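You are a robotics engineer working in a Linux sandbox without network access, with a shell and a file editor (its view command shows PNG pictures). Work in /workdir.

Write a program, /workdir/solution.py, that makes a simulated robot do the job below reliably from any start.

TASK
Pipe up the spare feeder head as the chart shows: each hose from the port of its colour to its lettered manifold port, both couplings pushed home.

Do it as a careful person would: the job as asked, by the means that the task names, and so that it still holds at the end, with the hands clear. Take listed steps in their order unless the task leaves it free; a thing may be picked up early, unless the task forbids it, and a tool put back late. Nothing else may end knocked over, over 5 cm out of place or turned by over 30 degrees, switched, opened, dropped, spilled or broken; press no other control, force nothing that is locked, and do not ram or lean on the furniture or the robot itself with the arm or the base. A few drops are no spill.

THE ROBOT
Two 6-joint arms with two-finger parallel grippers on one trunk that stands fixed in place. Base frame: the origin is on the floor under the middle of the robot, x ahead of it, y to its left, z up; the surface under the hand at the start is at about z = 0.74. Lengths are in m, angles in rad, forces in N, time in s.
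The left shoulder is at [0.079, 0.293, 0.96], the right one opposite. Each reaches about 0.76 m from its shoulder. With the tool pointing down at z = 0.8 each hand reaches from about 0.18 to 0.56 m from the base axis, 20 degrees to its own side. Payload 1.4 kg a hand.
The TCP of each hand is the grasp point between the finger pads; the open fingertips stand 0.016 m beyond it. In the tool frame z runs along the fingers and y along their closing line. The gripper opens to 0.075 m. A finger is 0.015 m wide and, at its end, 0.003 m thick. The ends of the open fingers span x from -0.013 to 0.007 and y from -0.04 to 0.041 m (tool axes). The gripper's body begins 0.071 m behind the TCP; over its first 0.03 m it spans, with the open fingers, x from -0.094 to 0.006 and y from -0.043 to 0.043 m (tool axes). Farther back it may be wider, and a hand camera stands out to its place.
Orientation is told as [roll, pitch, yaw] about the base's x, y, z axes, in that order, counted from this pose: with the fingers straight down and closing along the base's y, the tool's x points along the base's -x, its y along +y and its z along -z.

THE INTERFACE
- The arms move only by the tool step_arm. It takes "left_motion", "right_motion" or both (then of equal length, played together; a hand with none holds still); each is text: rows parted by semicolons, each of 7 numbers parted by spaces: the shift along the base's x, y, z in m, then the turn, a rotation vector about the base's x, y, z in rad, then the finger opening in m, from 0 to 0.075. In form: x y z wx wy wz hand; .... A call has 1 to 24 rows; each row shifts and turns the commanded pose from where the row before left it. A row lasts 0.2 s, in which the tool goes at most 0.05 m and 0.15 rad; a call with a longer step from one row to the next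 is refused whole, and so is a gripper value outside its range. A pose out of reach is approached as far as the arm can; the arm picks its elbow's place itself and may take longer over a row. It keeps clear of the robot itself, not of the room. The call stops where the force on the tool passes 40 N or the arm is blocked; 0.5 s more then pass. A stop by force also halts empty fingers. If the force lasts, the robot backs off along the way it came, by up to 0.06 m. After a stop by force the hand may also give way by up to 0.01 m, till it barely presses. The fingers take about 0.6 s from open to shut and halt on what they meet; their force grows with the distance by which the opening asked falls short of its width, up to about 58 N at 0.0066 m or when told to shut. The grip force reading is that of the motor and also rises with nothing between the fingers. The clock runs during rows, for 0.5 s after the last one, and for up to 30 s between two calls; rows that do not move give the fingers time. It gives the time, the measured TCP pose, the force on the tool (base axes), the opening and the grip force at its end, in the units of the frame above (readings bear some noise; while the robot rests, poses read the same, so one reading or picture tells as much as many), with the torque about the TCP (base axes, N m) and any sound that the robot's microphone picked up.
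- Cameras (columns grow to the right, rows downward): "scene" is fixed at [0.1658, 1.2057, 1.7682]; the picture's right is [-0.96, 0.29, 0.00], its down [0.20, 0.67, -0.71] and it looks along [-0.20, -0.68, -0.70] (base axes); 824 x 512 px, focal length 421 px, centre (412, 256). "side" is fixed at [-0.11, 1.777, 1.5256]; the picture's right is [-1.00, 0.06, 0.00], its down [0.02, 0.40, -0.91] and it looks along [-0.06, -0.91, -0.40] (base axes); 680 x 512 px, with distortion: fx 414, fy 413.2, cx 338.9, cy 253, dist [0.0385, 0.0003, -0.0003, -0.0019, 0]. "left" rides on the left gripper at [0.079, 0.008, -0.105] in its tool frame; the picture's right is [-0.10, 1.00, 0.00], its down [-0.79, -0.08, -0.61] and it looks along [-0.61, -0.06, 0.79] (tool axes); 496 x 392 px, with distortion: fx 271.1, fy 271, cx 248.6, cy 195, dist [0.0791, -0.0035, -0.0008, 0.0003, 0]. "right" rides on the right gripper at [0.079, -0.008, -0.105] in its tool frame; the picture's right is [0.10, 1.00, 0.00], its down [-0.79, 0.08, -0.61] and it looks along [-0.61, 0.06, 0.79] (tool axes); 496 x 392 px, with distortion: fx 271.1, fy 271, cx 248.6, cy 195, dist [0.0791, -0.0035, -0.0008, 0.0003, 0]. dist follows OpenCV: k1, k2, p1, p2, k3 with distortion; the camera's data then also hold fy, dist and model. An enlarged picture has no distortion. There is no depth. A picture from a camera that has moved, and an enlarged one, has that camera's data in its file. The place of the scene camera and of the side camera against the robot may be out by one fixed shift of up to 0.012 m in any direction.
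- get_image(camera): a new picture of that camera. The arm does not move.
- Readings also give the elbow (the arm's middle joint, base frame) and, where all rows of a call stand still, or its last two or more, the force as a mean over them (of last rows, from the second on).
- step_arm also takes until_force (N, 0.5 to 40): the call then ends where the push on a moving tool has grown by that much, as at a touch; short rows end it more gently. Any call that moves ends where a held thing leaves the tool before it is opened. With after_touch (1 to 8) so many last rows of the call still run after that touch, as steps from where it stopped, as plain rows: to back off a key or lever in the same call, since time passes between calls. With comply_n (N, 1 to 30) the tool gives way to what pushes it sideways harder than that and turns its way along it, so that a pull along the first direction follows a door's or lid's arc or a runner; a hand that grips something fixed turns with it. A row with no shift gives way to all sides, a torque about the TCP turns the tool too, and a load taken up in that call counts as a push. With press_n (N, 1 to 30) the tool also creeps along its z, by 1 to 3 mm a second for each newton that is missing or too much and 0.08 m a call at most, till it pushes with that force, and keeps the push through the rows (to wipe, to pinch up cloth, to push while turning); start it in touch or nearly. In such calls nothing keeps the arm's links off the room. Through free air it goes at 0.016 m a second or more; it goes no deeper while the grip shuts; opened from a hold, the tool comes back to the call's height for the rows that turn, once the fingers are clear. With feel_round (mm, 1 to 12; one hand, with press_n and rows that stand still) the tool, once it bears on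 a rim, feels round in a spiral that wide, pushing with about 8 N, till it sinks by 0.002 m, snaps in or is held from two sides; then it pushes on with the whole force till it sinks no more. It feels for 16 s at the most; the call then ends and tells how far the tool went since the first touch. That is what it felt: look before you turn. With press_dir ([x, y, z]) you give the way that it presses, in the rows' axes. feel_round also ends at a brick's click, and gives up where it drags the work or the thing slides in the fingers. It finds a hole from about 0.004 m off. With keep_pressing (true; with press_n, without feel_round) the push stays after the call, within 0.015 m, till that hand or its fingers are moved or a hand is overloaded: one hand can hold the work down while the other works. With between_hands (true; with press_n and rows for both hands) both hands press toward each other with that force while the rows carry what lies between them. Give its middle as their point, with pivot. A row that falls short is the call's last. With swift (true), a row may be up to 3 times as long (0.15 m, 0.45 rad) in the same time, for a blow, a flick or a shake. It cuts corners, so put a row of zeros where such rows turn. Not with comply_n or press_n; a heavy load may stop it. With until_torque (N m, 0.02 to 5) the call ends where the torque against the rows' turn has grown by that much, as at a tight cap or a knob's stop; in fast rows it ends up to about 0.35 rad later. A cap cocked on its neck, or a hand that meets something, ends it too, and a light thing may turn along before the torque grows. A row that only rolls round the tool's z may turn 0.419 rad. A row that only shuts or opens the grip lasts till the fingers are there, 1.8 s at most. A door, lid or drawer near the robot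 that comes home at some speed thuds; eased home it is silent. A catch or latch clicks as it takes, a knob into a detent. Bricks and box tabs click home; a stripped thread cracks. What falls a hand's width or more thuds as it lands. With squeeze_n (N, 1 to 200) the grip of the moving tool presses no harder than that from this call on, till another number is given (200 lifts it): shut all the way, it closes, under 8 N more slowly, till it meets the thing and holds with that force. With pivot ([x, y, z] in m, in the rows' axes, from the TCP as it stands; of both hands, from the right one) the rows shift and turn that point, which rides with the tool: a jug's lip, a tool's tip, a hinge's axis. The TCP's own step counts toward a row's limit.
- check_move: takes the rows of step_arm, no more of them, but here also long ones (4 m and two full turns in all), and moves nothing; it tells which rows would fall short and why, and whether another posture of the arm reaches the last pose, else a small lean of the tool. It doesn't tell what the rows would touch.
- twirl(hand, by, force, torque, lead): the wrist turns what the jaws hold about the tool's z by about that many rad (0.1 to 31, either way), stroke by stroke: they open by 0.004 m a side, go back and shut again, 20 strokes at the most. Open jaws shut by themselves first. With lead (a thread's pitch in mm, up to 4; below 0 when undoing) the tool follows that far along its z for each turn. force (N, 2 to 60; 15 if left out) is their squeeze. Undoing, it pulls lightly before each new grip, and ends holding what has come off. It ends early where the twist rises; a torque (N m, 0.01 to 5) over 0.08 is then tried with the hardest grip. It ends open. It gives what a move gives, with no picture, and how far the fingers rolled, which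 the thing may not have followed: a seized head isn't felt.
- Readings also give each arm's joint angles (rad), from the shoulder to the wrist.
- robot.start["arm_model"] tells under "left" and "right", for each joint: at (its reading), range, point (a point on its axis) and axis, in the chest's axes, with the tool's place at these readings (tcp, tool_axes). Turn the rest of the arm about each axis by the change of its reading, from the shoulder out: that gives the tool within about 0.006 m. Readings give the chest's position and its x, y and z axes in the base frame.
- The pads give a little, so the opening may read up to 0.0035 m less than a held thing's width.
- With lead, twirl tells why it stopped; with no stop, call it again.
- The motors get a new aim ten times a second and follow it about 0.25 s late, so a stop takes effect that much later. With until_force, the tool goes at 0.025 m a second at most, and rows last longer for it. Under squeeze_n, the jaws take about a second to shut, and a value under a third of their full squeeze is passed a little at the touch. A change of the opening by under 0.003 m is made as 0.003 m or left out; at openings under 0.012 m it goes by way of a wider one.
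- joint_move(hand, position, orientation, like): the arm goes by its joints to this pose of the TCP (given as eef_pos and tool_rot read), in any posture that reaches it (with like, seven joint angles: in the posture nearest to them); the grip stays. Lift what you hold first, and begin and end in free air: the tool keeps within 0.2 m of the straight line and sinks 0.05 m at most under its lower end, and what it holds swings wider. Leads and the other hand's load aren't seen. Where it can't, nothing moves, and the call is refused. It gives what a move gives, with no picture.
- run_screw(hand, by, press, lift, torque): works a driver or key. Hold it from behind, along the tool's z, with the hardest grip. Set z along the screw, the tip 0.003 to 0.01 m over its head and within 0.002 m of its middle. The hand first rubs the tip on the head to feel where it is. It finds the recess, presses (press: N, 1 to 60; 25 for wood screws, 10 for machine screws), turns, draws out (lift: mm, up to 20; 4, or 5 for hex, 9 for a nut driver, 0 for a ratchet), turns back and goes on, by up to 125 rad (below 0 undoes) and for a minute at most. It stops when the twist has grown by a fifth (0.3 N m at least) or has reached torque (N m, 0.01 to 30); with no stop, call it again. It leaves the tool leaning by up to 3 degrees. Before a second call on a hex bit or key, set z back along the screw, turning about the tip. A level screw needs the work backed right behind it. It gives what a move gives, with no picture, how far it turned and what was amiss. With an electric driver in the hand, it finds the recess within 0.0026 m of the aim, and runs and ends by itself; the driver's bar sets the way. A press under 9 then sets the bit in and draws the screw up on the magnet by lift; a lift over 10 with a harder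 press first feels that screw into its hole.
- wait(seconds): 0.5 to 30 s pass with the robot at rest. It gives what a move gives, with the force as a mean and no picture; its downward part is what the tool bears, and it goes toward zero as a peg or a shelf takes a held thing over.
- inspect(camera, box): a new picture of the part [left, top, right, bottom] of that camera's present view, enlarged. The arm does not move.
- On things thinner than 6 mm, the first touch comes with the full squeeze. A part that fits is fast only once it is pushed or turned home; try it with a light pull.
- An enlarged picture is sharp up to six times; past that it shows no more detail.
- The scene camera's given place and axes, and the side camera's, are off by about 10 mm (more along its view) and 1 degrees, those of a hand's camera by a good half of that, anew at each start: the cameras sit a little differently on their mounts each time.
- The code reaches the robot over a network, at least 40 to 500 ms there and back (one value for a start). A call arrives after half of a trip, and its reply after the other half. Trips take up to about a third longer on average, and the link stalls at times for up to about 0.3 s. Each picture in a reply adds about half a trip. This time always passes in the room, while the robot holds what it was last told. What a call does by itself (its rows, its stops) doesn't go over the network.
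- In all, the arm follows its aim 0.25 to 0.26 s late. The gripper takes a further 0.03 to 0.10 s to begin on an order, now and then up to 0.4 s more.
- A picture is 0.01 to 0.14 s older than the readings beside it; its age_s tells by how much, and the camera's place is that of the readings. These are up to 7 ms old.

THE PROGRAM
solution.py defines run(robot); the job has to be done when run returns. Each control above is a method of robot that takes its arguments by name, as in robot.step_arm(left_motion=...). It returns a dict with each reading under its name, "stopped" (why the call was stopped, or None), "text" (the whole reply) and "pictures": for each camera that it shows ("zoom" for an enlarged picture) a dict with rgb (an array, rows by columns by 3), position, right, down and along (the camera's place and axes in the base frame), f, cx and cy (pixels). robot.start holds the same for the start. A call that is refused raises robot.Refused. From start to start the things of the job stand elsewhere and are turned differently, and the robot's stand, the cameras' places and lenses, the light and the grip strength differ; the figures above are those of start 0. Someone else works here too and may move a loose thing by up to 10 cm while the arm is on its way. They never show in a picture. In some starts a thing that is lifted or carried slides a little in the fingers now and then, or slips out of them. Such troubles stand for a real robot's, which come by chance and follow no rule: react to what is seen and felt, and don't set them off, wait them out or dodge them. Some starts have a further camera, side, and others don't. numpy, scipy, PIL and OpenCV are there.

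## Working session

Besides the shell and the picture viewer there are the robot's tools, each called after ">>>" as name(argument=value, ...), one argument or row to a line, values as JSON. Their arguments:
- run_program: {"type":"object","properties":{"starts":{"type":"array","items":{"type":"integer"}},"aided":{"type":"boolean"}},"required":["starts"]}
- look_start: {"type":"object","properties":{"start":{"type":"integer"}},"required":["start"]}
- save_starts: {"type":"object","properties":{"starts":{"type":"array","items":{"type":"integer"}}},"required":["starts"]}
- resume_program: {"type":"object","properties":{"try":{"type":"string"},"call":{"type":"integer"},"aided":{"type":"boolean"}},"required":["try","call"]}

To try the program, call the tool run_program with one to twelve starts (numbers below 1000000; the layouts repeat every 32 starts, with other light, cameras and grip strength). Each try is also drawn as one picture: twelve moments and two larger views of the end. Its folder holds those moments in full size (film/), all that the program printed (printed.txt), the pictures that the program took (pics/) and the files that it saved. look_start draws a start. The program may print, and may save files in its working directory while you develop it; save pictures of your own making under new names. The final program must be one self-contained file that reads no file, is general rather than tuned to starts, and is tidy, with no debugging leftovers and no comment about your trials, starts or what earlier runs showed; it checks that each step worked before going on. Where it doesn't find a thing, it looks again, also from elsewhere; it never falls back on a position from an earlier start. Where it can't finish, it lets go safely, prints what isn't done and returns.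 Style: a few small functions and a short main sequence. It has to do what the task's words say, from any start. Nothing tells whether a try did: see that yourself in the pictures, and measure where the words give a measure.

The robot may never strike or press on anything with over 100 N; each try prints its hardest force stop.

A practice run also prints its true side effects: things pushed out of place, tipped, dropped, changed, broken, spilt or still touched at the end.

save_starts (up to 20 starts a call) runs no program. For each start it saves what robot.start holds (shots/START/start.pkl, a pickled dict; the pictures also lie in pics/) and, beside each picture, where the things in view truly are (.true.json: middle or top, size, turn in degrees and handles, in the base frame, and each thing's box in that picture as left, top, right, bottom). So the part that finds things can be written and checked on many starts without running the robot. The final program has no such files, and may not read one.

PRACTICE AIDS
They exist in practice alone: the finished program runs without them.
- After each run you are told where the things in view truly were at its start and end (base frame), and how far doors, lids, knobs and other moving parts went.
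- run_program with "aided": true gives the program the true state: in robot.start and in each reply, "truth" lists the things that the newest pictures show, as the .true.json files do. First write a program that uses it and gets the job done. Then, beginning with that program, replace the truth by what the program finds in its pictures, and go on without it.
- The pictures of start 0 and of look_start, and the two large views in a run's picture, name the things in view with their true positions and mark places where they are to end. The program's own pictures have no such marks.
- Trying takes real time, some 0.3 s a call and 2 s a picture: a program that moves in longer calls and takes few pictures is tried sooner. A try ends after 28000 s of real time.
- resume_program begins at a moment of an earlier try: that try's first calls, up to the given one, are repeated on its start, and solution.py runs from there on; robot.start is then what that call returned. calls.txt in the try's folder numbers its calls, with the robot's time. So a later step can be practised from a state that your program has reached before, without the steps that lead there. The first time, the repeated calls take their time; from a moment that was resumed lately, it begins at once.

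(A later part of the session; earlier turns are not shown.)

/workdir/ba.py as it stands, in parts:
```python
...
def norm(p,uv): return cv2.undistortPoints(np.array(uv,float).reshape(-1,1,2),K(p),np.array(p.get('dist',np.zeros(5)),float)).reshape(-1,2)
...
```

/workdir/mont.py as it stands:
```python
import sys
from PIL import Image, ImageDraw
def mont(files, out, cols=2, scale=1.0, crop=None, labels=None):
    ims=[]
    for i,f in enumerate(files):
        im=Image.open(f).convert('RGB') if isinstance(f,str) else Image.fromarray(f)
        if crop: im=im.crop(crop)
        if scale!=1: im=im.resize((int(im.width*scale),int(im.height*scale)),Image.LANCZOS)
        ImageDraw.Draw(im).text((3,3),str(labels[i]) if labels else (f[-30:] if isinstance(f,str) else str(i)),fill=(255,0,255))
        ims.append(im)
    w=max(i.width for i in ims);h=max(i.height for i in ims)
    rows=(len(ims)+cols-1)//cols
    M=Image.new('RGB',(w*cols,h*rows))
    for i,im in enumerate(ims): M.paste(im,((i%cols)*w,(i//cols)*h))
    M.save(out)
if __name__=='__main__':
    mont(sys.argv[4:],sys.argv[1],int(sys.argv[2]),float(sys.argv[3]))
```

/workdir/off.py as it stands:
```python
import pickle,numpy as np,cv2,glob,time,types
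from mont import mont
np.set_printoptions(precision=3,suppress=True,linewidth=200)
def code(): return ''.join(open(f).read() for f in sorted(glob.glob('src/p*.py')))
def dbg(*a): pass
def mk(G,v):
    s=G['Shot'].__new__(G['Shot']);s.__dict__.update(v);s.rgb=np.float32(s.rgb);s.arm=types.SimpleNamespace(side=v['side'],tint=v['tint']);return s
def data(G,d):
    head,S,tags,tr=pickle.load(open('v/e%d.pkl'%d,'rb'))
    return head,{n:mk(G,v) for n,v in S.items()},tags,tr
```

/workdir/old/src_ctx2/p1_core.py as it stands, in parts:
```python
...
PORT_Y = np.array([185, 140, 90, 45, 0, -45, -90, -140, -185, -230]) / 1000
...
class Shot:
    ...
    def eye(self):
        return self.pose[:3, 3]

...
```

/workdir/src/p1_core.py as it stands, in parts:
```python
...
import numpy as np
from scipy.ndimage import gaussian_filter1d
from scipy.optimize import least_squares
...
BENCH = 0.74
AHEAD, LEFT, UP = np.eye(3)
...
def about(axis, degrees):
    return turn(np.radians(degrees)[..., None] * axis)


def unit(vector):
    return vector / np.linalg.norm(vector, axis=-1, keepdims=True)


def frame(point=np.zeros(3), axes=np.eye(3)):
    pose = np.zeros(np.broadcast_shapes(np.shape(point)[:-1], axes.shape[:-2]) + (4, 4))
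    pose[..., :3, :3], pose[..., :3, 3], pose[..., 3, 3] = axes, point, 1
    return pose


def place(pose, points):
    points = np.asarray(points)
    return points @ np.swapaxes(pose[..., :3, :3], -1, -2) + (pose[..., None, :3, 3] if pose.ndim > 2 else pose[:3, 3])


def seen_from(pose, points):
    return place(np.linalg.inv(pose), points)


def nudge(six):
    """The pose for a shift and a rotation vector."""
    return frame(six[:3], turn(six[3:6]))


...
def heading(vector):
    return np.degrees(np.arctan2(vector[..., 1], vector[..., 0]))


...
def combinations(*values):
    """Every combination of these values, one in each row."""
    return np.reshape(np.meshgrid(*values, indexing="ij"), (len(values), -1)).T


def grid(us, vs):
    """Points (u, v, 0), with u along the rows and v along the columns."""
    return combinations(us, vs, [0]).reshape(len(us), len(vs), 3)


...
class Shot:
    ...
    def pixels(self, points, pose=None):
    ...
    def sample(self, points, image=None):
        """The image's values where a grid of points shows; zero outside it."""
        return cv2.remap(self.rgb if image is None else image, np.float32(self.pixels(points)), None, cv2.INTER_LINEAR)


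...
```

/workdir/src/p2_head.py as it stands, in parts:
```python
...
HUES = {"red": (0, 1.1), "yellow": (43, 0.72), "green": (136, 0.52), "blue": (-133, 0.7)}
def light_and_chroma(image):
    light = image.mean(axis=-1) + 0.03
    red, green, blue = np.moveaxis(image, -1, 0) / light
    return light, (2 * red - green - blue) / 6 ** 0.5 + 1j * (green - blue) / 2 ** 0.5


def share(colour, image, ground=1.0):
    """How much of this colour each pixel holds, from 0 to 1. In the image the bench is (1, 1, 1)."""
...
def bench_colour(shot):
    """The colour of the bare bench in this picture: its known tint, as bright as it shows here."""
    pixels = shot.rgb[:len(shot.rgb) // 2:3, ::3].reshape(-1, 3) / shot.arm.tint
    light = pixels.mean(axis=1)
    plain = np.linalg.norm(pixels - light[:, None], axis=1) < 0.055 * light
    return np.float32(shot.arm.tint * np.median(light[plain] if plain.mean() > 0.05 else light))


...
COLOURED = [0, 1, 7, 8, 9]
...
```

View /workdir/v/a.png

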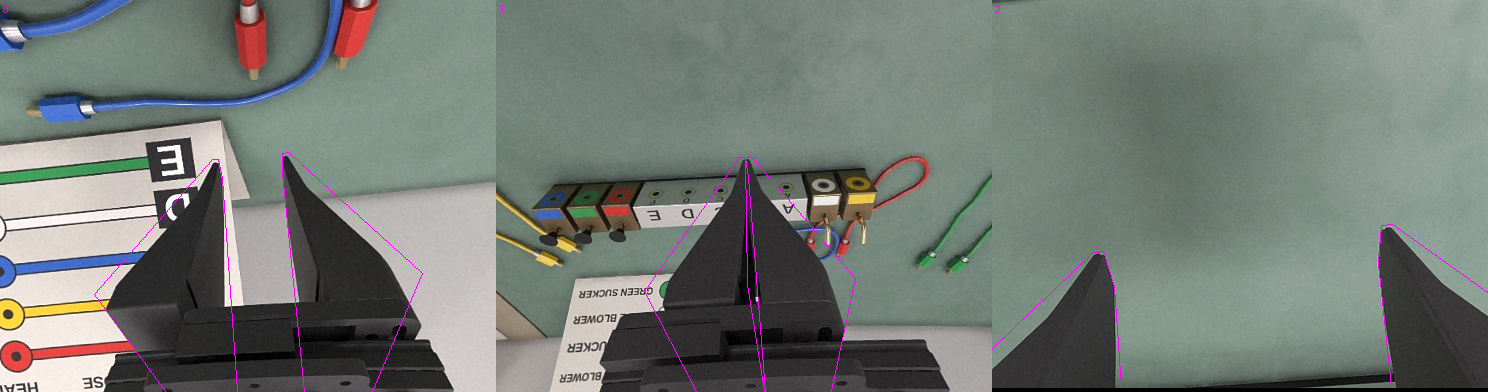

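```bash
cd /workdir; cat > src/p3_fit.py <<'E'

# ---------------------------------------------------------------- shapes, and fitting them to pictures

# A coupling's frame has its origin in the shoulder that meets the port, and x along the stem.
STEM, BODY, FERRULE, HALF_WIDTH = 0.014, 0.028, 0.008, 0.008
HOSE_LENGTH, HOSE_RADIUS = 0.43, 0.0033
FRONT = about(AHEAD, np.arange(22.5, 360, 45)) @ LEFT * HALF_WIDTH / 0.924
REAR = FRONT - AHEAD * BODY

# Boxes in the head's frame: the base plate, the port blocks, and the gauge and nozzles on them.
HEAD_BOXES = np.array([[[-0.006, -0.255, -0.04], [0.07, 0.21, -0.032]], [[0, -0.25, -0.04], [0.05, 0.205, 0.026]],
                       [[0.04, -0.021, -0.04], [0.066, 0.021, 0.053]]]
                      + [[[0.02, y - 0.014, -0.04], [0.06, y + 0.014, 0.053]] for y in PORT_Y[COLOURED]])
PLUGGED_BOX = np.array([[-0.05, -0.01, -0.01], [0, 0.01, 0.01]])


def finger_corners(width):
    """The corners of each finger at this opening, in tool axes."""
    side = np.array([[x, width / 2 + y, z] for x, thick, z in (
        (0.007, 0.003, 0.015), (-0.005, 0.003, 0.015), (0.007, 0.028, -0.058), (-0.086, 0.028, -0.058)) for y in (0, thick)])
    return np.array([side, side * [1, -1, 1]])


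def pieces(corners, parts):
    """A line through these corners, cut into short pieces: (start, end) for each."""
    corners = np.asarray(corners, float)
    steps = np.linspace(0, len(corners) - 1, (len(corners) - 1) * parts + 1)
    points = np.transpose([np.interp(steps, np.arange(len(corners)), column) for column in corners.T])
    return np.stack([points[:-1], points[1:]], axis=1)


def arc(x, radius, half_angle, count):
    """Pieces of a circle round the x axis, to both sides of its top."""
    return pieces(AHEAD * x + about(AHEAD, np.linspace(-half_angle, half_angle, count + 1)) @ UP * radius, 1)


HELD_EDGES = np.concatenate([pieces(FRONT[:4], 4), pieces(REAR[:4], 4), pieces(REAR[4:6], 3), pieces(REAR[6:], 3),
                             pieces([FRONT[1], REAR[1]], 3), pieces([FRONT[2], REAR[2]], 3),
                             arc(-BODY, 0.0055, 80, 6), arc(-BODY - FERRULE, 0.0045, 100, 8)])
PORT_EDGES = np.concatenate([arc(0, 0.0075, 150, 16), arc(0, 0.0044, 180, 16)])


def outline(shot, coupling):
    """The edges of a coupling's body that stand out against what is behind it."""
    corners = np.vstack([FRONT, REAR])
    hull = cv2.convexHull(np.float32(shot.pixels(place(coupling, corners))), returnPoints=False).ravel()
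    return np.concatenate([pieces(ends, 1 + int(np.linalg.norm(ends[1] - ends[0]) / 0.005))
                           for ends in corners[np.c_[hull, np.roll(hull, 1)]]])


def fit_edges(shot, pose, edges, spread, image=None):
    """Shift and turn a pose, by about spread (mm, degrees), till its edges lie on the picture's; and how well they do."""
    image = np.sqrt(shot.rgb) if image is None else image
    spread = np.r_[np.divide(spread[:3], 1000), np.radians(spread[3:])] + 1e-7
    random, reach, total = np.random.default_rng(0), 90, np.zeros(6)
    for scale in (1.0, 0.25):
        def middles(six):
            return shot.pixels(place(pose @ nudge(total + six), edges.mean(axis=1)))
        ends = shot.pixels(place(pose @ nudge(total), edges))
        normals = unit(ends[:, 1] - ends[:, 0] + 1e-9)[:, ::-1] * [1, -1]
        slopes = np.array([((middles(1e-4 * step) - middles(0 * step)) * normals).sum(axis=1) / 1e-4 for step in np.eye(6)])
        across = np.arange(-reach, reach + 1)[:, None] * normals[:, None]
        profiles = np.mean([cv2.remap(image, np.float32(across + (ends[:, :1] * (1 - t) + ends[:, 1:] * t)), None,
                                      cv2.INTER_LINEAR, borderMode=cv2.BORDER_REPLICATE)
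                            for t in np.linspace(0.1, 0.9, 7)], axis=0).reshape(len(edges), 2 * reach + 1, -1)
        contrast = np.linalg.norm(gaussian_filter1d(profiles, 1.3, axis=1, order=1), axis=2)
        contrast = contrast / (contrast + 0.25)
        tries = random.normal(size=(8000, 6)) * spread * scale
        for blur in np.geomspace(3 * scale + 0.5, 0.5, 12):
            at = np.clip(tries @ slopes + reach, 0, 2 * reach) + np.arange(len(edges)) * (2 * reach + 1)
            flat = gaussian_filter1d(contrast, blur, axis=1).ravel()
            fits = np.interp(at, np.arange(len(flat)), flat).mean(axis=1)
            order = np.argsort(0.002 * (((total + tries) / spread) ** 2).sum(axis=1) - fits)
            best, fit = tries[order[0]], fits[order[0]]
            one, two, three = tries[order[random.integers(60, size=(3, 800))]]
            tries = np.vstack([tries[order[:60]], one + 0.5 * (two - three)])
        total = total + best
    return pose @ nudge(total), fit

E
cat > src/p4_see.py <<'E'

# ---------------------------------------------------------------- what lies on the bench

# A loose end of a hose: the coupling's pose, and points 6 mm apart along the hose from there.
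End = namedtuple("End", "coupling hose")

# Points round the middle of a lying coupling, and how much its colour counts at them.
PATTERN = [(combinations([-11, -6, 0, 6, 11], [-5, 0, 5], [0]), 1.0), (combinations([-12, -4, 4, 12], [-15, 15], [0]), -0.6),
           (combinations([27, 33], [-6, 0, 6], [0]), -0.3), (combinations([-25, -31], [-9, 9], [0]), -0.3),
           (combinations([-29, -33, -37], [0], [0]), 0.4)]


def fill_hull(image, points, value):
    cv2.fillConvexPoly(image, cv2.convexHull(np.int32(np.rint(np.clip(points, -9999, 9999)))), value)


class Bench:
    """The bench from above: the latest picture of it, and what stood in the way where it was last seen."""
    STEP, CORNER = 0.0015, np.array([0.14, -0.50])
    POINTS = grid(np.arange(0.14, 0.82, STEP), np.arange(-0.50, 0.82, STEP)) + UP * (BENCH + 0.006)

    def __init__(self, head):
        self.head, self.boxes = head, HEAD_BOXES
        self.clutter, self.tall = np.zeros((2, *self.POINTS.shape[:2]), np.float32)

    def cells(self, points):
        return ((np.asarray(points)[..., :2] - self.CORNER) / self.STEP)[..., ::-1]

    def at(self, layer, points):
        cells = self.cells(points)
        return map_coordinates(layer, [cells[..., 1], cells[..., 0]], order=1)

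    def visible(self, shot):
        """Where the picture shows the bench steeply enough, past the fingers and the head."""
        free = np.ones(shot.rgb.shape[:2], np.float32)
        for finger in finger_corners(shot.width):
            fill_hull(free, shot.pixels(place(shot.tool, finger)), 0)
        free[int(shot.pixels(place(shot.tool, [0.007, 0, -0.058]))[1]):] = 0
        seen = (shot.sample(self.POINTS, cv2.erode(free, np.ones((9, 9)))) > 0.99) & (unit(shot.eye - self.POINTS)[..., 2] > 0.5)
        seen = np.uint8(seen)
        for box in self.boxes:
            corners = place(self.head, combinations(*box.T))
            stretch = (shot.eye[2] - self.POINTS[0, 0, 2]) / np.maximum(shot.eye[2] - corners[:, 2:], 0.01)
            fill_hull(seen, self.cells(shot.eye + (corners - shot.eye) * stretch), 0)
        return cv2.erode(seen, np.ones((5, 5))) > 0

    def see(self, shot):
        self.shot, self.seen = shot, self.visible(shot)
        self.image = np.where(self.seen[..., None], shot.sample(self.POINTS) / bench_colour(shot), np.float32(1))
        ground = cv2.medianBlur(np.uint8(np.clip(self.image * 100, 0, 255)), 41) / np.float32(100)
        self.ground, chroma = light_and_chroma(ground)
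        large = np.uint8((self.ground > 1.5) | (abs(chroma) > 0.35))
        self.open = self.seen & (cv2.dilate(large, np.ones((9, 9))) == 0)
        self.tall[self.seen] = large[self.seen]
        self.tall[self.POINTS[..., 0] < 0.28] = 0
        self.clutter[self.seen] = (abs(self.image - ground).max(axis=2) > 0.3 * self.ground)[self.seen]

    def ends(self, colour):
        """The loose ends of this colour in the latest picture, the clearest first."""
        layer, found = share(colour, self.image, self.ground) * self.open, []
        thick = cv2.blur(layer, (8, 8))
        tries = combinations(*[np.arange(-0.008, 0.009, 0.002)] * 2, [0], np.arange(0, 360, 10))
        while thick.max() > 0.6:
            row, col = np.unravel_index(thick.argmax(), thick.shape)
            cv2.circle(thick, (int(col), int(row)), 12, 0, -1)
            poses = frame(self.POINTS[row, col] + tries[:, :3], about(UP, tries[:, 3]))
            scores = sum(weight * self.at(layer, place(poses, points / 1000)).mean(axis=1) for points, weight in PATTERN)
            pose = poses[scores.argmax()] @ frame([BODY / 2, 0, BENCH + HALF_WIDTH - self.POINTS[0, 0, 2]])
            options = [End(way, self.follow(layer, way)) for way in (pose, pose @ frame(-AHEAD * BODY, about(UP, 180)))]
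            end = max(options, key=lambda option: self.at(layer, option.hose[:8]).sum())
            dbg('cand', colour, pose[:2, 3], heading(pose[:, 0]).round(), scores.max().round(2), [len(o.hose) for o in options])
            if scores.max() > 0.7 and len(end.hose) > 6:
                found.append((scores.max(), end))
        ends = []
        for _, end in sorted(found, key=lambda entry: -entry[0]):
            if all(np.linalg.norm(middle(end.coupling) - middle(other.coupling)) > 0.016 for other in ends):
                ends.append(End(self.refine(colour, end.coupling), end.hose))
        return ends

    def refine(self, colour, coupling):
        image = 6 * share(colour, self.shot.rgb / bench_colour(self.shot), self.at(self.ground, middle(coupling)[None])[0])
        centred = frame(AHEAD * BODY / 2)
        edges = place(centred, outline(self.shot, coupling))
        return fit_edges(self.shot, coupling @ np.linalg.inv(centred), edges, [3, 2, 0, 0, 0, 6], image)[0] @ centred

    def follow(self, layer, coupling):
        """Points 6 mm apart along the hose that leaves this coupling."""
        paths = place(coupling, [[[-BODY - FERRULE, 0, HOSE_RADIUS - HALF_WIDTH]]])
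        yaws, scores, bends = heading(-coupling[None, :, 0]), np.zeros(1), np.arange(-36, 37, 3)
        best_score, best = 0, paths[0]
        while paths.shape[1] < HOSE_LENGTH / 0.006 and scores[0] > best_score - 2:
            yaws = yaws[:, None] + bends
            steps = paths[:, -1:] + 0.006 * about(UP, yaws) @ AHEAD
            scores = scores[:, None] + self.at(layer, steps) - 0.3 - (bends / 52) ** 2
            kept = np.unravel_index(np.argsort(-scores, axis=None)[:60], scores.shape)
            paths, yaws, scores = np.hstack([paths[kept[0]], steps[kept][:, None]]), yaws[kept], scores[kept]
            if scores[0] > best_score:
                best_score, best = scores[0], paths[0]
        return best


def middle(coupling):
    return place(coupling, -AHEAD * BODY / 2)

E
sed -i 's/from scipy.ndimage import gaussian_filter1d/from scipy.ndimage import gaussian_filter1d, map_coordinates/' src/p1_core.py
cat > t19.py <<'E'
from off import *
import sys
exec(code())
def dbg(*a): C.append(a)
out=[]
def drawmap(b,ends):
    im=np.uint8(np.clip(b.image*110*b.seen[...,None],0,255)).copy();im[b.seen&~b.open]//=2
    for e in ends:
        cv2.arrowedLine(im,*[tuple(int(v) for v in b.cells(place(e.coupling,[x,0,0]))) for x in (-.014,.03)],(255,0,255),1)
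        for q in b.cells(e.hose): cv2.circle(im,(int(round(q[0])),int(round(q[1]))),1,(0,0,0),-1)
    r,c=np.nonzero(b.seen);return im[r.min():r.max(),c.min():c.max()][::-1,::-1].copy()
if __name__=='__main__':
  for d in (19,27,11,24,6,13):
    head,S,tags,tr=data(globals(),d);b=Bench(head);print('==',d)
    for n,s in S.items():
        tag=tags.get(n,'')
        if not tag.startswith(('survey','close')): continue
        t=time.time();b.see(s);E=[];txt=[]
        for col in [*HUES,'white']:
            C=[];ends=b.ends(col);E+=ends;T=[t for t in tr if t['name']==col+' coupling'];got=[]
            for e in ends:
                p=place(e.coupling,[-.011,0,0]);i=np.argmin([np.linalg.norm(np.array(t['centre'])-p) for t in T]);got.append(i)
                dp=(p-T[i]['centre'])[:2]*1000;dy=(heading(e.coupling[:,0])-T[i]['yaw']-90+180)%360-180
                txt.append('%s%d(%.0f,%.0f,%.0f;%d)%s'%(col[0],i,*dp,dy,len(e.hose),'FALSE' if np.linalg.norm(dp)>35 or abs(dy)>30 else ''))
            for i,t in enumerate(T):
                if i not in got and b.at(np.float32(b.seen),np.array([t['centre']]))[0]>.9: txt.append('MISS-%s%d'%(col[0],i))
        print(n,s.side[0],tag[:1],*txt)
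        if str(d) in sys.argv[1:] and tag[0]=='s': out.append(drawmap(b,E))
  if out: mont(out,'v/a.png',4,.65)
E
time python t19.py 24 11
```

```text
== 19
26 l s r0(1,-25,-2;45) r0(-173,-36,-173;30)FALSE r0(-30,-33,7;39)FALSE r0(-179,-65,128;7)FALSE r0(-76,-27,-21;30)FALSE r0(-136,-21,160;22)FALSE y1(-31,-20,2;24)FALSE y0(-98,7,10;24)FALSE y1(-74,-3,5;15)FALSE y1(-156,24,177;22)FALSE y0(-129,26,-12;17)FALSE y0(-177,43,177;17)FALSE y1(-138,18,-179;20)FALSE y1(-106,6,-0;10)FALSE g1(4,-27,1;25) w0(-383,199,-108;9)FALSE w0(-41,-29,-23;16)FALSE w0(-156,-49,164;16)FALSE w0(-68,-26,-12;13)FALSE w0(-120,-47,176;11)FALSE
28 l s r0(-4,-24,-2;49) r0(-170,-32,178;30)FALSE r0(-184,-45,75;16)FALSE r0(-38,-27,176;7)FALSE MISS-r1 w0(78,425,67;39)FALSE w0(148,292,-24;29)FALSE w0(82,358,-93;9)FALSE w0(202,381,58;19)FALSE w0(78,375,-105;7)FALSE w0(85,312,142;17)FALSE w0(188,355,35;13)FALSE
30 l s r0(-0,-23,-3;10) MISS-r1 g0(9,-23,1;18) g1(5,-25,-0;23) b0(-34,122,-3;9)FALSE b0(-42,172,-177;8)FALSE w0(88,358,-85;9)FALSE w0(79,425,69;25)FALSE w0(146,320,-41;21)FALSE w0(206,367,55;10)FALSE
32 l s MISS-r1 b0(-12,-26,1;38) b0(-39,170,-172;34)FALSE MISS-b1 w0(88,431,78;42)FALSE w0(102,205,-114;40)FALSE w0(103,178,-104;44)FALSE w0(88,400,84;36)FALSE w0(103,275,-86;29)FALSE w0(99,313,-103;23)FALSE w0(97,353,-88;13)FALSE w0(207,349,-87;7)FALSE w0(155,213,-90;72)FALSE w0(137,331,11;30)FALSE
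34 l s y1(-90,-0,-2;45)FALSE y1(-208,52,175;20)FALSE y0(-139,24,-25;45)FALSE y1(-146,25,-9;35)FALSE b0(-14,-28,-2;9) MISS-b1 w0(-207,-67,174;10)FALSE w1(-131,-55,-21;39)FALSE w1(-218,-82,171;13)FALSE w0(-159,-51,-16;37)FALSE w1(-238,-33,-137;15)FALSE w0(109,156,145;13)FALSE w1(-179,-70,9;33)FALSE w0(142,372,20;8)FALSE
37 l c MISS-r0 MISS-r1 g1(10,-22,-0;10) g0(23,-14,-4;7)
39 l c MISS-r1 g1(8,-19,-0;9) g1(21,-12,-2;11) w0(89,369,-100;9)FALSE w0(87,428,72;11)FALSE
== 27
23 l s r1(-1,1,0;8) MISS-r0 y1(3,-2,6;26) y0(-79,10,1;21)FALSE y0(-152,26,-167;12)FALSE y1(-141,9,-175;24)FALSE y0(-115,12,-10;16)FALSE y1(-35,4,-174;11)FALSE y1(-107,10,165;20)FALSE y0(-196,14,-154;20)FALSE y1(-59,4,-16;13)FALSE g1(-8,-2,-0;19) w0(170,509,-154;9)FALSE w0(231,517,-1;9)FALSE
25 l s r0(-2,1,1;24) r1(-2,0,-0;12) g1(151,-377,-95;7)FALSE g1(154,-332,89;7)FALSE b0(-7,116,-0;7)FALSE w0(166,510,81;24)FALSE w0(161,462,-96;7)FALSE w0(220,400,-107;7)FALSE w0(244,429,65;10)FALSE w0(180,1075,-2;14)FALSE w0(158,376,179;18)FALSE w0(206,456,154;18)FALSE
27 l s g0(-5,6,-1;13) g1(-5,6,2;13) w0(167,513,79;25)FALSE w0(162,430,-102;13)FALSE w0(160,467,80;27)FALSE w0(164,423,-76;16)FALSE w0(203,457,146;14)FALSE
29 l s g1(146,-440,50;13)FALSE b1(6,7,0;8) b0(5,7,5;41) b0(1,43,160;10)FALSE b0(2,79,0;29)FALSE b1(10,210,-90;44)FALSE w0(169,469,-97;11)FALSE w0(219,300,104;30)FALSE w0(164,355,-96;30)FALSE w0(175,519,81;35)FALSE w0(144,155,-141;25)FALSE w0(227,403,-94;10)FALSE w0(211,486,-74;48)FALSE
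31 l s y1(-97,11,14;34)FALSE y1(-182,21,-149;12)FALSE y1(-134,15,18;31)FALSE y0(-146,27,12;34)FALSE y0(-192,12,-138;9)FALSE b0(7,5,7;18) b0(7,50,16;9)FALSE b0(0,79,-174;11)FALSE w0(-310,153,90;9)FALSE w0(-311,128,-90;8)FALSE w0(-311,170,91;11)FALSE w0(-311,108,-90;10)FALSE w1(-52,-14,-2;54)FALSE w0(-66,-9,-2;54)FALSE w1(-190,-19,169;21)FALSE w1(-162,-21,-173;18)FALSE w0(-182,-13,-172;18)FALSE w0(-123,10,2;45)FALSE w1(-143,-18,7;40)FALSE w1(-83,-16,6;49)FALSE w1(-124,-16,173;11)FALSE w0(170,264,56;7)FALSE
34 l c MISS-g0 MISS-g1
36 l c MISS-g0 MISS-g1
38 l c MISS-r0 MISS-r1 g0(-1,10,1;16) g1(-1,10,0;24) g0(0,10,-2;17)
40 l c MISS-r0 MISS-r1
57 r s b0(1,4,6;28) b0(-20,174,172;28)FALSE w1(12,4,0;72) w0(10,4,-1;72)
59 r s y1(9,3,-2;8) y0(10,4,-0;11) g1(151,-375,74;10)FALSE g1(152,-433,-87;8)FALSE b0(6,6,1;18) b0(2,59,1;10)FALSE b0(-0,120,-176;19)FALSE w0(221,346,-36;12)FALSE w0(146,119,-174;16)FALSE w0(167,399,113;15)FALSE MISS-w1
62 r c MISS-y0 MISS-y1 w0(142,122,-91;8)FALSE
64 r c MISS-y0 MISS-y1 MISS-w0 MISS-w1
66 r c y0(5,6,-0;7) y0(-35,17,-176;9)FALSE MISS-y1 MISS-w0 MISS-w1
68 r c y1(-31,21,159;8)FALSE MISS-y0 MISS-w0 MISS-w1
== 11
26 l s r1(8,-13,-4;26) r0(10,-12,-1;18) r0(-85,48,-179;17)FALSE r0(-36,14,25;9)FALSE MISS-y0 MISS-y1 g1(11,-16,-0;30) g0(14,-16,6;21) g1(-77,30,23;14)FALSE b0(-0,-17,69;11)FALSE MISS-b1 w0(237,156,-81;12)FALSE w0(247,231,113;11)FALSE w0(242,199,106;7)FALSE w0(241,170,-77;10)FALSE
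28 l s r1(9,-11,-1;72) r0(12,-12,-1;71) g1(132,-233,115;13)FALSE g1(123,-295,-76;9)FALSE b0(46,96,26;37)FALSE b1(33,77,27;38)FALSE b1(66,160,166;12)FALSE b1(83,167,-70;22)FALSE b0(48,109,27;34)FALSE b1(44,106,11;34)FALSE b1(101,163,77;22)FALSE b0(57,139,7;31)FALSE w0(273,502,-70;10)FALSE w0(281,552,96;10)FALSE w0(342,509,103;10)FALSE w0(324,498,141;10)FALSE
30 l s r0(12,-10,0;7) g1(12,-13,3;26) g0(18,-15,5;37) g1(-18,8,156;59)FALSE g0(-8,4,-2;30) g0(-62,42,163;16)FALSE b0(57,128,16;26)FALSE b1(51,129,11;26)FALSE b1(104,155,-153;8)FALSE w0(275,504,-77;7)FALSE w0(282,553,107;10)FALSE w0(315,488,-98;7)FALSE
32 l s y0(-7,-14,-0;11) y0(-76,8,175;14)FALSE y0(-53,1,176;9)FALSE MISS-y1 b1(-3,-12,-2;72) b0(-3,-14,-2;72) b1(69,160,168;30)FALSE b0(11,23,5;67) b0(64,148,-168;28)FALSE b1(96,163,104;38)FALSE b1(49,111,16;54)FALSE b1(41,127,9;50)FALSE b0(55,111,-170;21)FALSE b1(33,57,16;63)FALSE b0(44,80,-178;15)FALSE w0(277,508,-56;14)FALSE w0(279,554,100;8)FALSE w0(264,367,105;10)FALSE w0(254,323,-69;9)FALSE w0(268,384,87;12)FALSE w0(308,397,44;19)FALSE
34 l s y1(-206,52,77;16)FALSE y1(-158,-6,5;16)FALSE b1(-2,-13,3;9) b0(-4,-14,1;46) b0(21,36,3;38)FALSE b1(23,54,-153;10)FALSE b1(89,158,105;9)FALSE b0(47,107,-178;19)FALSE b1(58,150,-17;46)FALSE b0(54,131,-179;24)FALSE b0(41,90,179;17)FALSE b0(62,161,173;29)FALSE w1(-11,-16,-6;72) w0(-10,-14,-3;72) w0(314,308,103;15)FALSE w0(333,363,109;22)FALSE w0(274,486,-157;14)FALSE w0(-60,7,-4;70)FALSE w1(-84,30,0;65)FALSE w1(-57,3,-7;71)FALSE
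37 l c MISS-r0 MISS-r1 g1(17,-18,2;17) g0(19,-17,-2;15) g0(-64,31,-177;16)FALSE g0(-7,10,-0;7) g1(-16,15,169;9)FALSE
39 l c MISS-r1 g1(15,-15,-2;14) g1(-11,9,177;10)FALSE MISS-g0
56 r s w0(-12,-11,-3;30) w1(-13,-11,-3;19) w0(-227,215,111;7)FALSE w0(-228,168,-68;8)FALSE
58 r s y1(-13,-19,-1;25) y0(-13,-21,-3;20) y0(-119,11,170;19)FALSE y0(-92,-7,170;15)FALSE y0(-56,-8,162;8)FALSE y1(-51,-15,-177;7)FALSE b0(-7,-22,-3;14) b1(-2,-17,1;14) b0(-2,-15,-6;12) b0(33,68,-179;16)FALSE b0(25,34,177;9)FALSE w0(236,157,-149;9)FALSE w0(240,341,163;11)FALSE w1(285,-167,107;22)FALSE
61 r c y1(-52,-13,9;21)FALSE MISS-w0 MISS-w1
63 r c y1(-190,0,169;16)FALSE MISS-w0 MISS-w1
== 24
28 l s MISS-r0 MISS-r1 y1(-193,-34,180;17)FALSE y0(-137,-13,-10;39)FALSE y0(-199,-48,-120;12)FALSE y0(-190,-33,57;31)FALSE w0(228,538,-121;21)FALSE w0(298,601,-26;22)FALSE w0(236,588,177;11)FALSE w0(-257,262,-118;7)FALSE
30 l s r0(-7,8,2;54) MISS-r1 g1(314,-334,-49;10)FALSE g1(-11,5,2;19) g0(-12,6,-1;27) g1(312,-352,-45;14)FALSE g1(315,-270,133;13)FALSE b1(74,127,132;24)FALSE b1(34,95,-33;30)FALSE b0(19,55,-26;21)FALSE b1(-4,13,6;43) w0(232,584,55;17)FALSE w0(295,452,-145;8)FALSE
32 l s r0(-8,9,2;28) MISS-r1 g1(311,-359,-46;15)FALSE g1(311,-336,-45;11)FALSE g1(312,-267,137;13)FALSE b1(32,95,-31;30)FALSE b1(86,134,131;13)FALSE b0(33,67,-31;19)FALSE b1(73,126,131;11)FALSE b0(114,101,141;13)FALSE b0(86,87,135;9)FALSE w0(232,585,51;30)FALSE w0(231,512,-110;9)FALSE w0(289,438,-133;7)FALSE w0(274,407,-157;10)FALSE w0(227,558,70;26)FALSE w0(238,421,-115;16)FALSE w0(231,477,172;25)FALSE w0(282,531,128;10)FALSE w0(325,473,27;11)FALSE w0(272,487,-124;37)FALSE
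34 l s MISS-r0 MISS-r1 MISS-y0 MISS-y1 g1(311,-238,112;7)FALSE b1(-3,12,0;49) b0(-2,13,1;39) b0(25,56,5;31)FALSE b1(22,51,15;39)FALSE b1(42,103,-13;32)FALSE b1(83,174,177;29)FALSE b1(55,120,-4;27)FALSE b1(63,131,-3;71)FALSE b0(147,207,-168;40)FALSE b0(103,133,161;25)FALSE w0(230,339,-107;61)FALSE w0(234,396,43;12)FALSE w0(230,550,53;12)FALSE w0(233,489,-140;20)FALSE w0(239,596,173;13)FALSE w0(296,616,-15;8)FALSE w0(286,565,-31;9)FALSE w0(239,445,43;20)FALSE w0(253,553,39;41)FALSE w0(275,410,-15;20)FALSE
36 l s y0(-193,-45,61;11)FALSE y1(-190,-20,-33;11)FALSE MISS-b0 MISS-b1 w0(-252,125,-117;8)FALSE w0(-253,148,64;8)FALSE w0(-252,107,-116;10)FALSE w0(-253,169,63;11)FALSE w0(-2,-13,1;23) w1(-60,-46,172;7)FALSE w1(-28,-30,-5;12)FALSE w0(-137,-80,178;23)FALSE w0(-43,-34,-11;18)FALSE w0(-126,-76,-162;19)FALSE w0(-69,-49,-179;10)FALSE w0(-98,-58,171;15)FALSE
39 l c r0(-175,127,-133;10)FALSE MISS-g0 MISS-g1
41 l c r0(-161,70,-12;27)FALSE r0(-166,130,-146;11)FALSE MISS-g0 MISS-g1
43 l c MISS-r0 MISS-r1 b1(39,96,-23;17)FALSE b1(87,124,147;19)FALSE b1(8,44,17;27)FALSE b1(58,109,-34;13)FALSE b1(104,134,146;22)FALSE b0(66,168,136;25)FALSE w0(232,506,-127;12)FALSE w0(234,588,57;15)FALSE w0(232,551,69;11)FALSE w0(264,581,43;16)FALSE
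45 l c MISS-r0 MISS-r1 b1(-2,14,-0;37) b1(36,95,-17;20)FALSE b0(80,190,144;38)FALSE b1(110,149,153;33)FALSE b1(72,140,-29;10)FALSE b1(18,41,-176;9)FALSE w0(233,485,-120;21)FALSE w0(264,589,67;22)FALSE w0(235,590,56;18)FALSE w0(234,526,61;7)FALSE w0(235,564,-113;10)FALSE w0(261,548,-12;14)FALSE
62 r s b1(-4,15,4;7) b1(15,63,-170;8)FALSE MISS-b0 w0(5,7,-1;26) w1(6,7,1;29) w0(223,302,-164;10)FALSE w0(234,374,99;17)FALSE w0(213,389,103;18)FALSE w1(-37,-29,175;8)FALSE
64 r s y0(3,6,-0;19) y1(5,7,0;20) y0(-38,-1,21;11)FALSE MISS-b0 w0(231,189,161;7)FALSE w0(276,333,-79;14)FALSE
67 r c MISS-y0 MISS-y1 w0(234,194,-115;7)FALSE
69 r c MISS-y0 MISS-y1
71 r c y0(-139,-14,-4;8)FALSE y0(-62,-3,6;20)FALSE y1(-30,-3,8;22) y0(-97,-13,6;16)FALSE y0(-172,-22,-161;17)FALSE y0(-118,-29,-10;12)FALSE MISS-w0 MISS-w1
73 r c y0(-153,-16,175;7)FALSE y1(-53,-1,10;19)FALSE y1(-162,-39,-179;19)FALSE y1(-119,-33,-172;12)FALSE y1(-93,-26,2;12)FALSE MISS-w0 MISS-w1
== 6
24 l s y1(-56,-54,171;8)FALSE y1(-74,-65,174;11)FALSE y1(-12,-23,-13;11) g0(13,-29,-9;12) g1(12,-27,-0;27) g1(-144,13,-177;26)FALSE g0(-56,-6,-175;10)FALSE g1(-34,-9,8;19) g1(-129,9,-179;26)FALSE g1(-82,-18,2;10)FALSE g1(-54,-6,10;15)FALSE w0(179,189,111;15)FALSE
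26 l s r0(13,-22,-6;57) r0(-122,67,135;29)FALSE r0(-143,28,150;12)FALSE r0(-55,-18,-48;45)FALSE r0(-104,66,125;26)FALSE r0(-94,52,126;23)FALSE r0(-85,19,128;20)FALSE r0(9,-21,-1;54) b0(7,6,16;33) b0(24,155,-174;21)FALSE b0(8,15,18;31) b0(27,102,19;17)FALSE b0(25,89,161;11)FALSE b0(12,44,2;27)FALSE w0(196,458,108;17)FALSE w0(192,410,-68;7)FALSE w0(207,373,-91;17)FALSE w0(262,437,73;33)FALSE w0(247,405,-90;10)FALSE
28 l s r0(15,-22,-5;29) r0(-118,65,137;28)FALSE r0(-60,-14,-55;17)FALSE r0(-85,22,117;20)FALSE r0(-88,47,129;23)FALSE r1(-14,29,-32;23)FALSE g0(24,-23,-4;72) g0(-14,-14,-176;10)FALSE g1(19,-23,-5;69) g0(-74,5,179;17)FALSE g0(-91,13,168;22)FALSE g1(-11,-14,-18;72) b0(17,44,-2;29)FALSE b0(23,163,-159;17)FALSE b0(30,136,20;14)FALSE b0(33,110,175;9)FALSE b0(28,84,-13;24)FALSE b1(27,168,-88;29)FALSE w0(196,406,-65;8)FALSE w0(199,456,106;11)FALSE w0(241,439,74;7)FALSE w0(220,397,-92;9)FALSE
30 l s r1(7,-22,-3;9) r0(13,-21,-5;8) MISS-y0 MISS-y1 b0(1,-23,1;72) b1(2,-21,-3;72) b0(10,170,56;43)FALSE b1(-2,34,12;67) b0(-1,17,-7;67) b1(-15,115,-172;22)FALSE b0(29,126,-175;23)FALSE b1(1,155,162;29)FALSE b0(30,126,25;49)FALSE b1(-13,97,-167;19)FALSE b0(10,67,-9;62)FALSE b1(-7,61,13;61)FALSE b0(15,89,-6;58)FALSE w0(192,333,-70;24)FALSE w0(193,460,114;22)FALSE w0(191,417,114;14)FALSE w0(195,381,-55;10)FALSE w0(215,25,-16;8)FALSE w0(252,420,9;45)FALSE w0(192,361,-88;10)FALSE w0(229,299,-9;29)FALSE
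32 l s y1(-165,-108,-39;26)FALSE y0(-120,-63,-16;33)FALSE y0(-171,-137,-89;19)FALSE y0(-179,-116,69;17)FALSE y0(-178,-106,54;20)FALSE b0(-2,-22,4;16) b1(-2,-21,-56;10)FALSE b0(18,85,163;16)FALSE b0(1,30,-16;8) w0(256,467,27;9)FALSE w1(-13,-20,-3;72) w0(-12,-20,-6;72) w0(186,425,-67;19)FALSE w0(193,466,-134;10)FALSE w0(230,463,-145;7)FALSE w0(183,262,-165;13)FALSE w0(-74,7,178;11)FALSE w1(-283,64,-21;28)FALSE w0(-46,-9,-6;72)FALSE w1(-49,-9,-4;72)FALSE
35 l c MISS-r1 b0(4,-24,-3;38) b0(25,161,-165;33)FALSE b0(15,7,0;29) b0(34,108,171;23)FALSE b0(32,97,172;22)FALSE b0(3,39,-6;26)FALSE b0(21,51,-9;23)FALSE w0(199,458,113;18)FALSE w0(197,415,108;11)FALSE w0(205,371,-95;16)FALSE w0(196,392,-68;10)FALSE
52 r s y0(-164,-143,108;23)FALSE y1(-123,-100,-28;25)FALSE y1(-157,-117,160;14)FALSE y0(-174,-100,52;31)FALSE y1(-83,-73,-5;34)FALSE w0(-14,-18,1;72) w1(-15,-18,-3;72) w0(-294,208,110;7)FALSE w1(214,-174,-155;12)FALSE
54 r s y0(-9,-23,-3;18) y1(-12,-24,-4;21) y0(-43,-41,180;7)FALSE y1(-37,-44,162;7)FALSE MISS-b1 w0(180,245,-83;17)FALSE w0(243,286,-5;11)FALSE w0(186,328,169;13)FALSE
57 r c y0(-9,-23,-3;9) y1(-14,-24,-5;23) y1(-84,-84,-177;16)FALSE y1(-59,-62,-179;13)FALSE y1(-44,-51,178;9)FALSE MISS-w0 MISS-w1
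59 r c y1(-12,-23,-8;25) y0(-11,-25,-1;10) y1(-65,-68,5;11)FALSE y1(-16,-26,-2;21) MISS-w0 MISS-w1
== 13
24 l s r0(2,-3,-0;18) r1(1,-4,-3;25) y0(-142,-59,15;11)FALSE y1(-197,-33,-131;10)FALSE y1(-150,-77,-163;12)FALSE y1(-102,-52,4;9)FALSE g1(0,-7,4;19) g1(-32,5,170;9)FALSE w0(-343,176,-74;10)FALSE w1(-1,-11,-2;18) w1(-71,11,175;12)FALSE w0(-100,23,-178;17)FALSE w0(-184,52,-166;33)FALSE w1(-47,2,177;8)FALSE w0(-0,-11,-5;35)
26 l s MISS-r0 MISS-r1 b0(-7,177,-162;7)FALSE b0(-0,128,-0;14)FALSE b0(-18,197,-163;9)FALSE w0(135,418,-72;7)FALSE w0(138,466,100;9)FALSE w0(192,449,103;21)FALSE w0(207,392,-65;18)FALSE
28 l s g0(5,-4,-0;25) g1(4,-4,1;20) b0(4,163,10;14)FALSE b1(26,203,-104;15)FALSE w0(138,396,-64;10)FALSE w0(141,466,100;30)FALSE w0(138,412,-75;7)FALSE w0(203,319,-2;30)FALSE w0(140,350,168;10)FALSE
30 l s MISS-y0 MISS-y1 b0(2,-6,1;55) b1(23,194,-74;42)FALSE b0(-27,202,95;17)FALSE w0(145,401,-67;15)FALSE w0(143,471,106;10)FALSE w0(138,233,-68;18)FALSE w0(143,271,103;7)FALSE w0(145,345,98;20)FALSE w0(207,360,46;27)FALSE
32 l s y1(-176,-16,27;20)FALSE y1(-140,-71,-4;21)FALSE g1(131,-290,123;20)FALSE g1(132,-391,-77;16)FALSE g1(122,-419,-93;21)FALSE g1(131,-312,122;15)FALSE g1(134,-334,-66;8)FALSE b0(2,-5,3;15) b0(3,50,10;7)FALSE b0(2,92,179;14)FALSE w0(208,302,-73;7)FALSE w0(208,336,107;7)FALSE w0(154,218,79;8)FALSE w0(-191,46,59;30)FALSE
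35 l c MISS-r0 MISS-r1 g1(-166,37,1;8)FALSE
37 l c MISS-r0 MISS-r1
54 r s y0(-110,-48,9;34)FALSE y0(-142,-58,-168;8)FALSE y1(-197,-47,-122;21)FALSE y1(-182,-78,158;9)FALSE y1(-138,-71,-9;36)FALSE b0(-4,-7,-1;19) b0(-7,114,179;20)FALSE b0(-9,49,-7;11)FALSE b0(-11,79,171;13)FALSE w1(1,-6,-2;59) w1(181,-261,-63;18)FALSE w1(225,-213,75;10)FALSE w0(133,305,144;11)FALSE w1(184,-201,104;9)FALSE
56 r s y0(-0,-8,-3;21) y1(-0,-6,-2;22) y0(-109,-44,-172;20)FALSE y1(-96,-57,-166;20)FALSE y1(-106,-64,-163;22)FALSE y0(-44,-13,-178;7)FALSE b0(-3,-11,-2;17) b0(1,98,175;17)FALSE b0(-2,48,5;8)FALSE w1(0,-6,-2;8) w0(1,-5,-0;14) w1(180,-259,-67;9)FALSE w0(134,259,-84;8)FALSE w0(139,297,116;9)FALSE w1(183,-203,104;9)FALSE w0(139,70,-157;8)FALSE w0(174,267,-20;12)FALSE
59 r c MISS-y0 MISS-y1 w0(137,126,112;7)FALSE
61 r c y1(1,-3,0;10) MISS-y0 MISS-w0 MISS-w1
63 r c y1(-2,-3,-1;11) y1(12,2,13;13) MISS-w0 MISS-w1
real	1m43.323s
user	2m28.504s
sys	0m0.434s
```

```bash
cd /workdir; cat > t20.py <<'E'
from off import *
exec(code())
out=[]
for d,n,col in ((24,34,'blue'),(24,30,'red'),(19,34,'yellow'),(13,37,'red')):
    head,S,tags,tr=data(globals(),d);b=Bench(head);b.see(S[n])
    im=np.uint8(np.clip(b.image*110*b.seen[...,None],0,255)).copy();im[b.seen&~b.open]//=2
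    l=np.uint8(255*np.maximum(share(col,b.image,b.ground),share('white',b.image,b.ground))*b.open)
    r,c=np.nonzero(b.seen);sl=np.s_[r.min():r.max(),c.min():c.max()]
    out.append(np.vstack([im[sl][::-1,::-1],np.dstack([l]*3)[sl][::-1,::-1]]))
mont(out,'v/a.png',4,.7)
E
python t20.py
```

```text
(no output)
```

View /workdir/v/a.png

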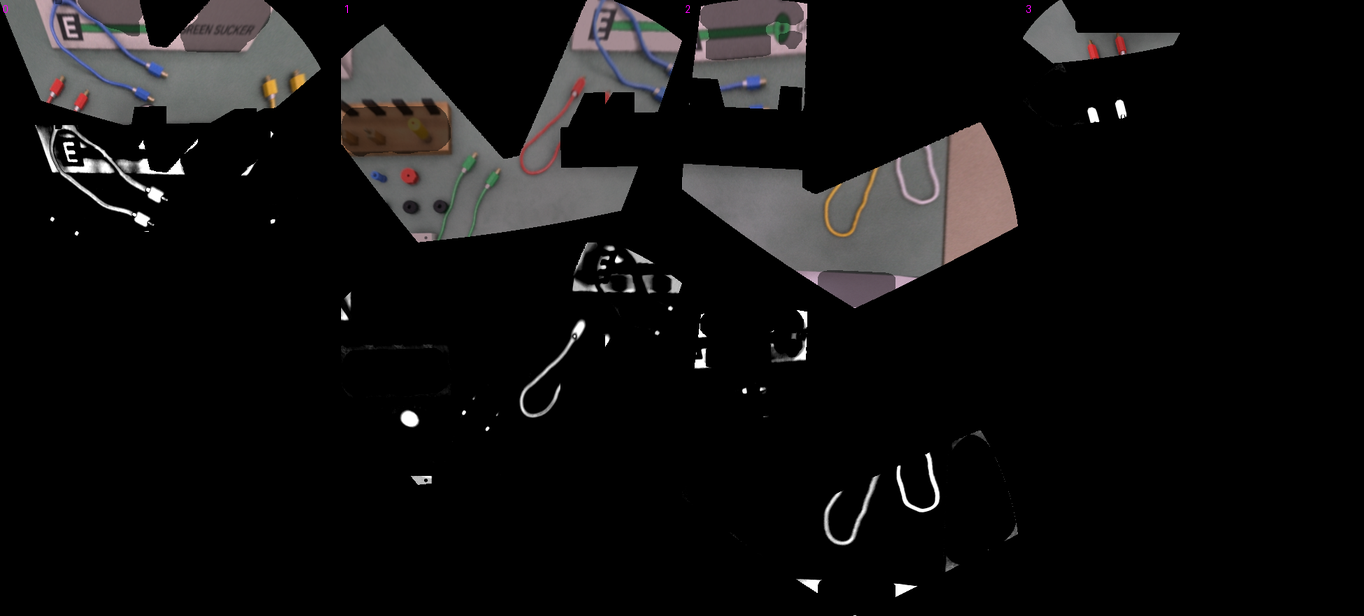

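```bash
cd /workdir; cat > t21.py <<'E'
from off import *
exec(code())
for d in (19,27,11,24,6,13):
    head,S,tags,tr=data(globals(),d);b=Bench(head);o=[]
    for n,s in S.items():
        if not tags.get(n,'').startswith('survey'): continue
        b.see(s);l,c=light_and_chroma(b.image);P=b.POINTS;H=seen_from(head,P)
        for name,m in (('tan',(P[...,1]<-.43)&(P[...,0]>.3)&(P[...,0]<.6)),('paper',(H[...,0]>.28)&(abs(H[...,1])<.08)&(l>1.2)),('bench',(P[...,0]>.27)&(P[...,0]<.6)&(abs(P[...,1]-.1)<.42)&(b.clutter==0))):
            m=m&b.seen
            if m.sum()>1500: o.append((name,*np.percentile(l[m],[3,50,97]),*np.percentile(abs(c[m]),[50,97]),np.degrees(np.angle(np.median(c[m].real)+1j*np.median(c[m].imag)))))
    for name in ('tan','paper','bench'):
        a=np.array([x[1:] for x in o if x[0]==name])
        if len(a): print(d,name,a.min(0).round(2),a.max(0).round(2))
E
python t21.py
```

```text
19 tan [1.24 1.29 1.33 0.21 0.22 9.  ] [1.24 1.29 1.33 0.21 0.22 9.  ]
19 paper [  1.28   1.64   1.78   0.11   0.12 -25.88] [  1.48   1.81   1.88   0.12   0.12 -21.48]
19 bench [  0.76   0.97   1.08   0.01   0.06 -44.95] [  0.86   1.03   1.17   0.01   0.28 172.16]
27 tan [ 1.08  1.14  1.18  0.19  0.2  12.2 ] [ 1.08  1.14  1.18  0.19  0.2  12.2 ]
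27 paper [  1.26   1.52   1.61   0.1    0.11 -21.29] [  1.29   1.59   1.62   0.11   0.12 -16.25]
27 bench [  0.77   1.     1.05   0.01   0.03 -13.28] [  0.85   1.05   1.21   0.01   0.24 149.68]
11 paper [  1.38   1.69   1.72   0.11   0.12 -17.17] [  1.38   1.69   1.72   0.11   0.12 -17.17]
11 bench [   0.79    0.99    1.09    0.01    0.01 -151.89] [  0.9    1.08   1.25   0.01   0.21 155.53]
24 tan [ 1.15  1.2   1.24  0.2   0.21 12.02] [ 1.15  1.2   1.24  0.2   0.21 12.02]
24 paper [  1.42   1.71   1.75   0.12   0.12 -10.23] [  1.42   1.71   1.75   0.12   0.12 -10.23]
24 bench [  0.82   1.     1.07   0.01   0.03 -14.84] [  0.89   1.06   1.21   0.02   0.17 140.59]
6 paper [  1.44   1.7    1.81   0.12   0.13 -13.72] [  1.44   1.7    1.81   0.12   0.13 -13.72]
6 bench [   0.77    0.98    1.05    0.01    0.03 -134.78] [  0.88   1.05   1.25   0.01   0.22 142.4 ]
13 tan [ 1.23  1.25  1.28  0.2   0.22 10.34] [ 1.23  1.25  1.28  0.2   0.22 10.34]
13 paper [  1.3    1.7    1.73   0.12   0.12 -18.08] [  1.5    1.7    1.82   0.12   0.12 -17.31]
13 bench [   0.74    0.97    1.08    0.01    0.02 -154.33] [  0.87   1.06   1.18   0.01   0.1  167.07]
```

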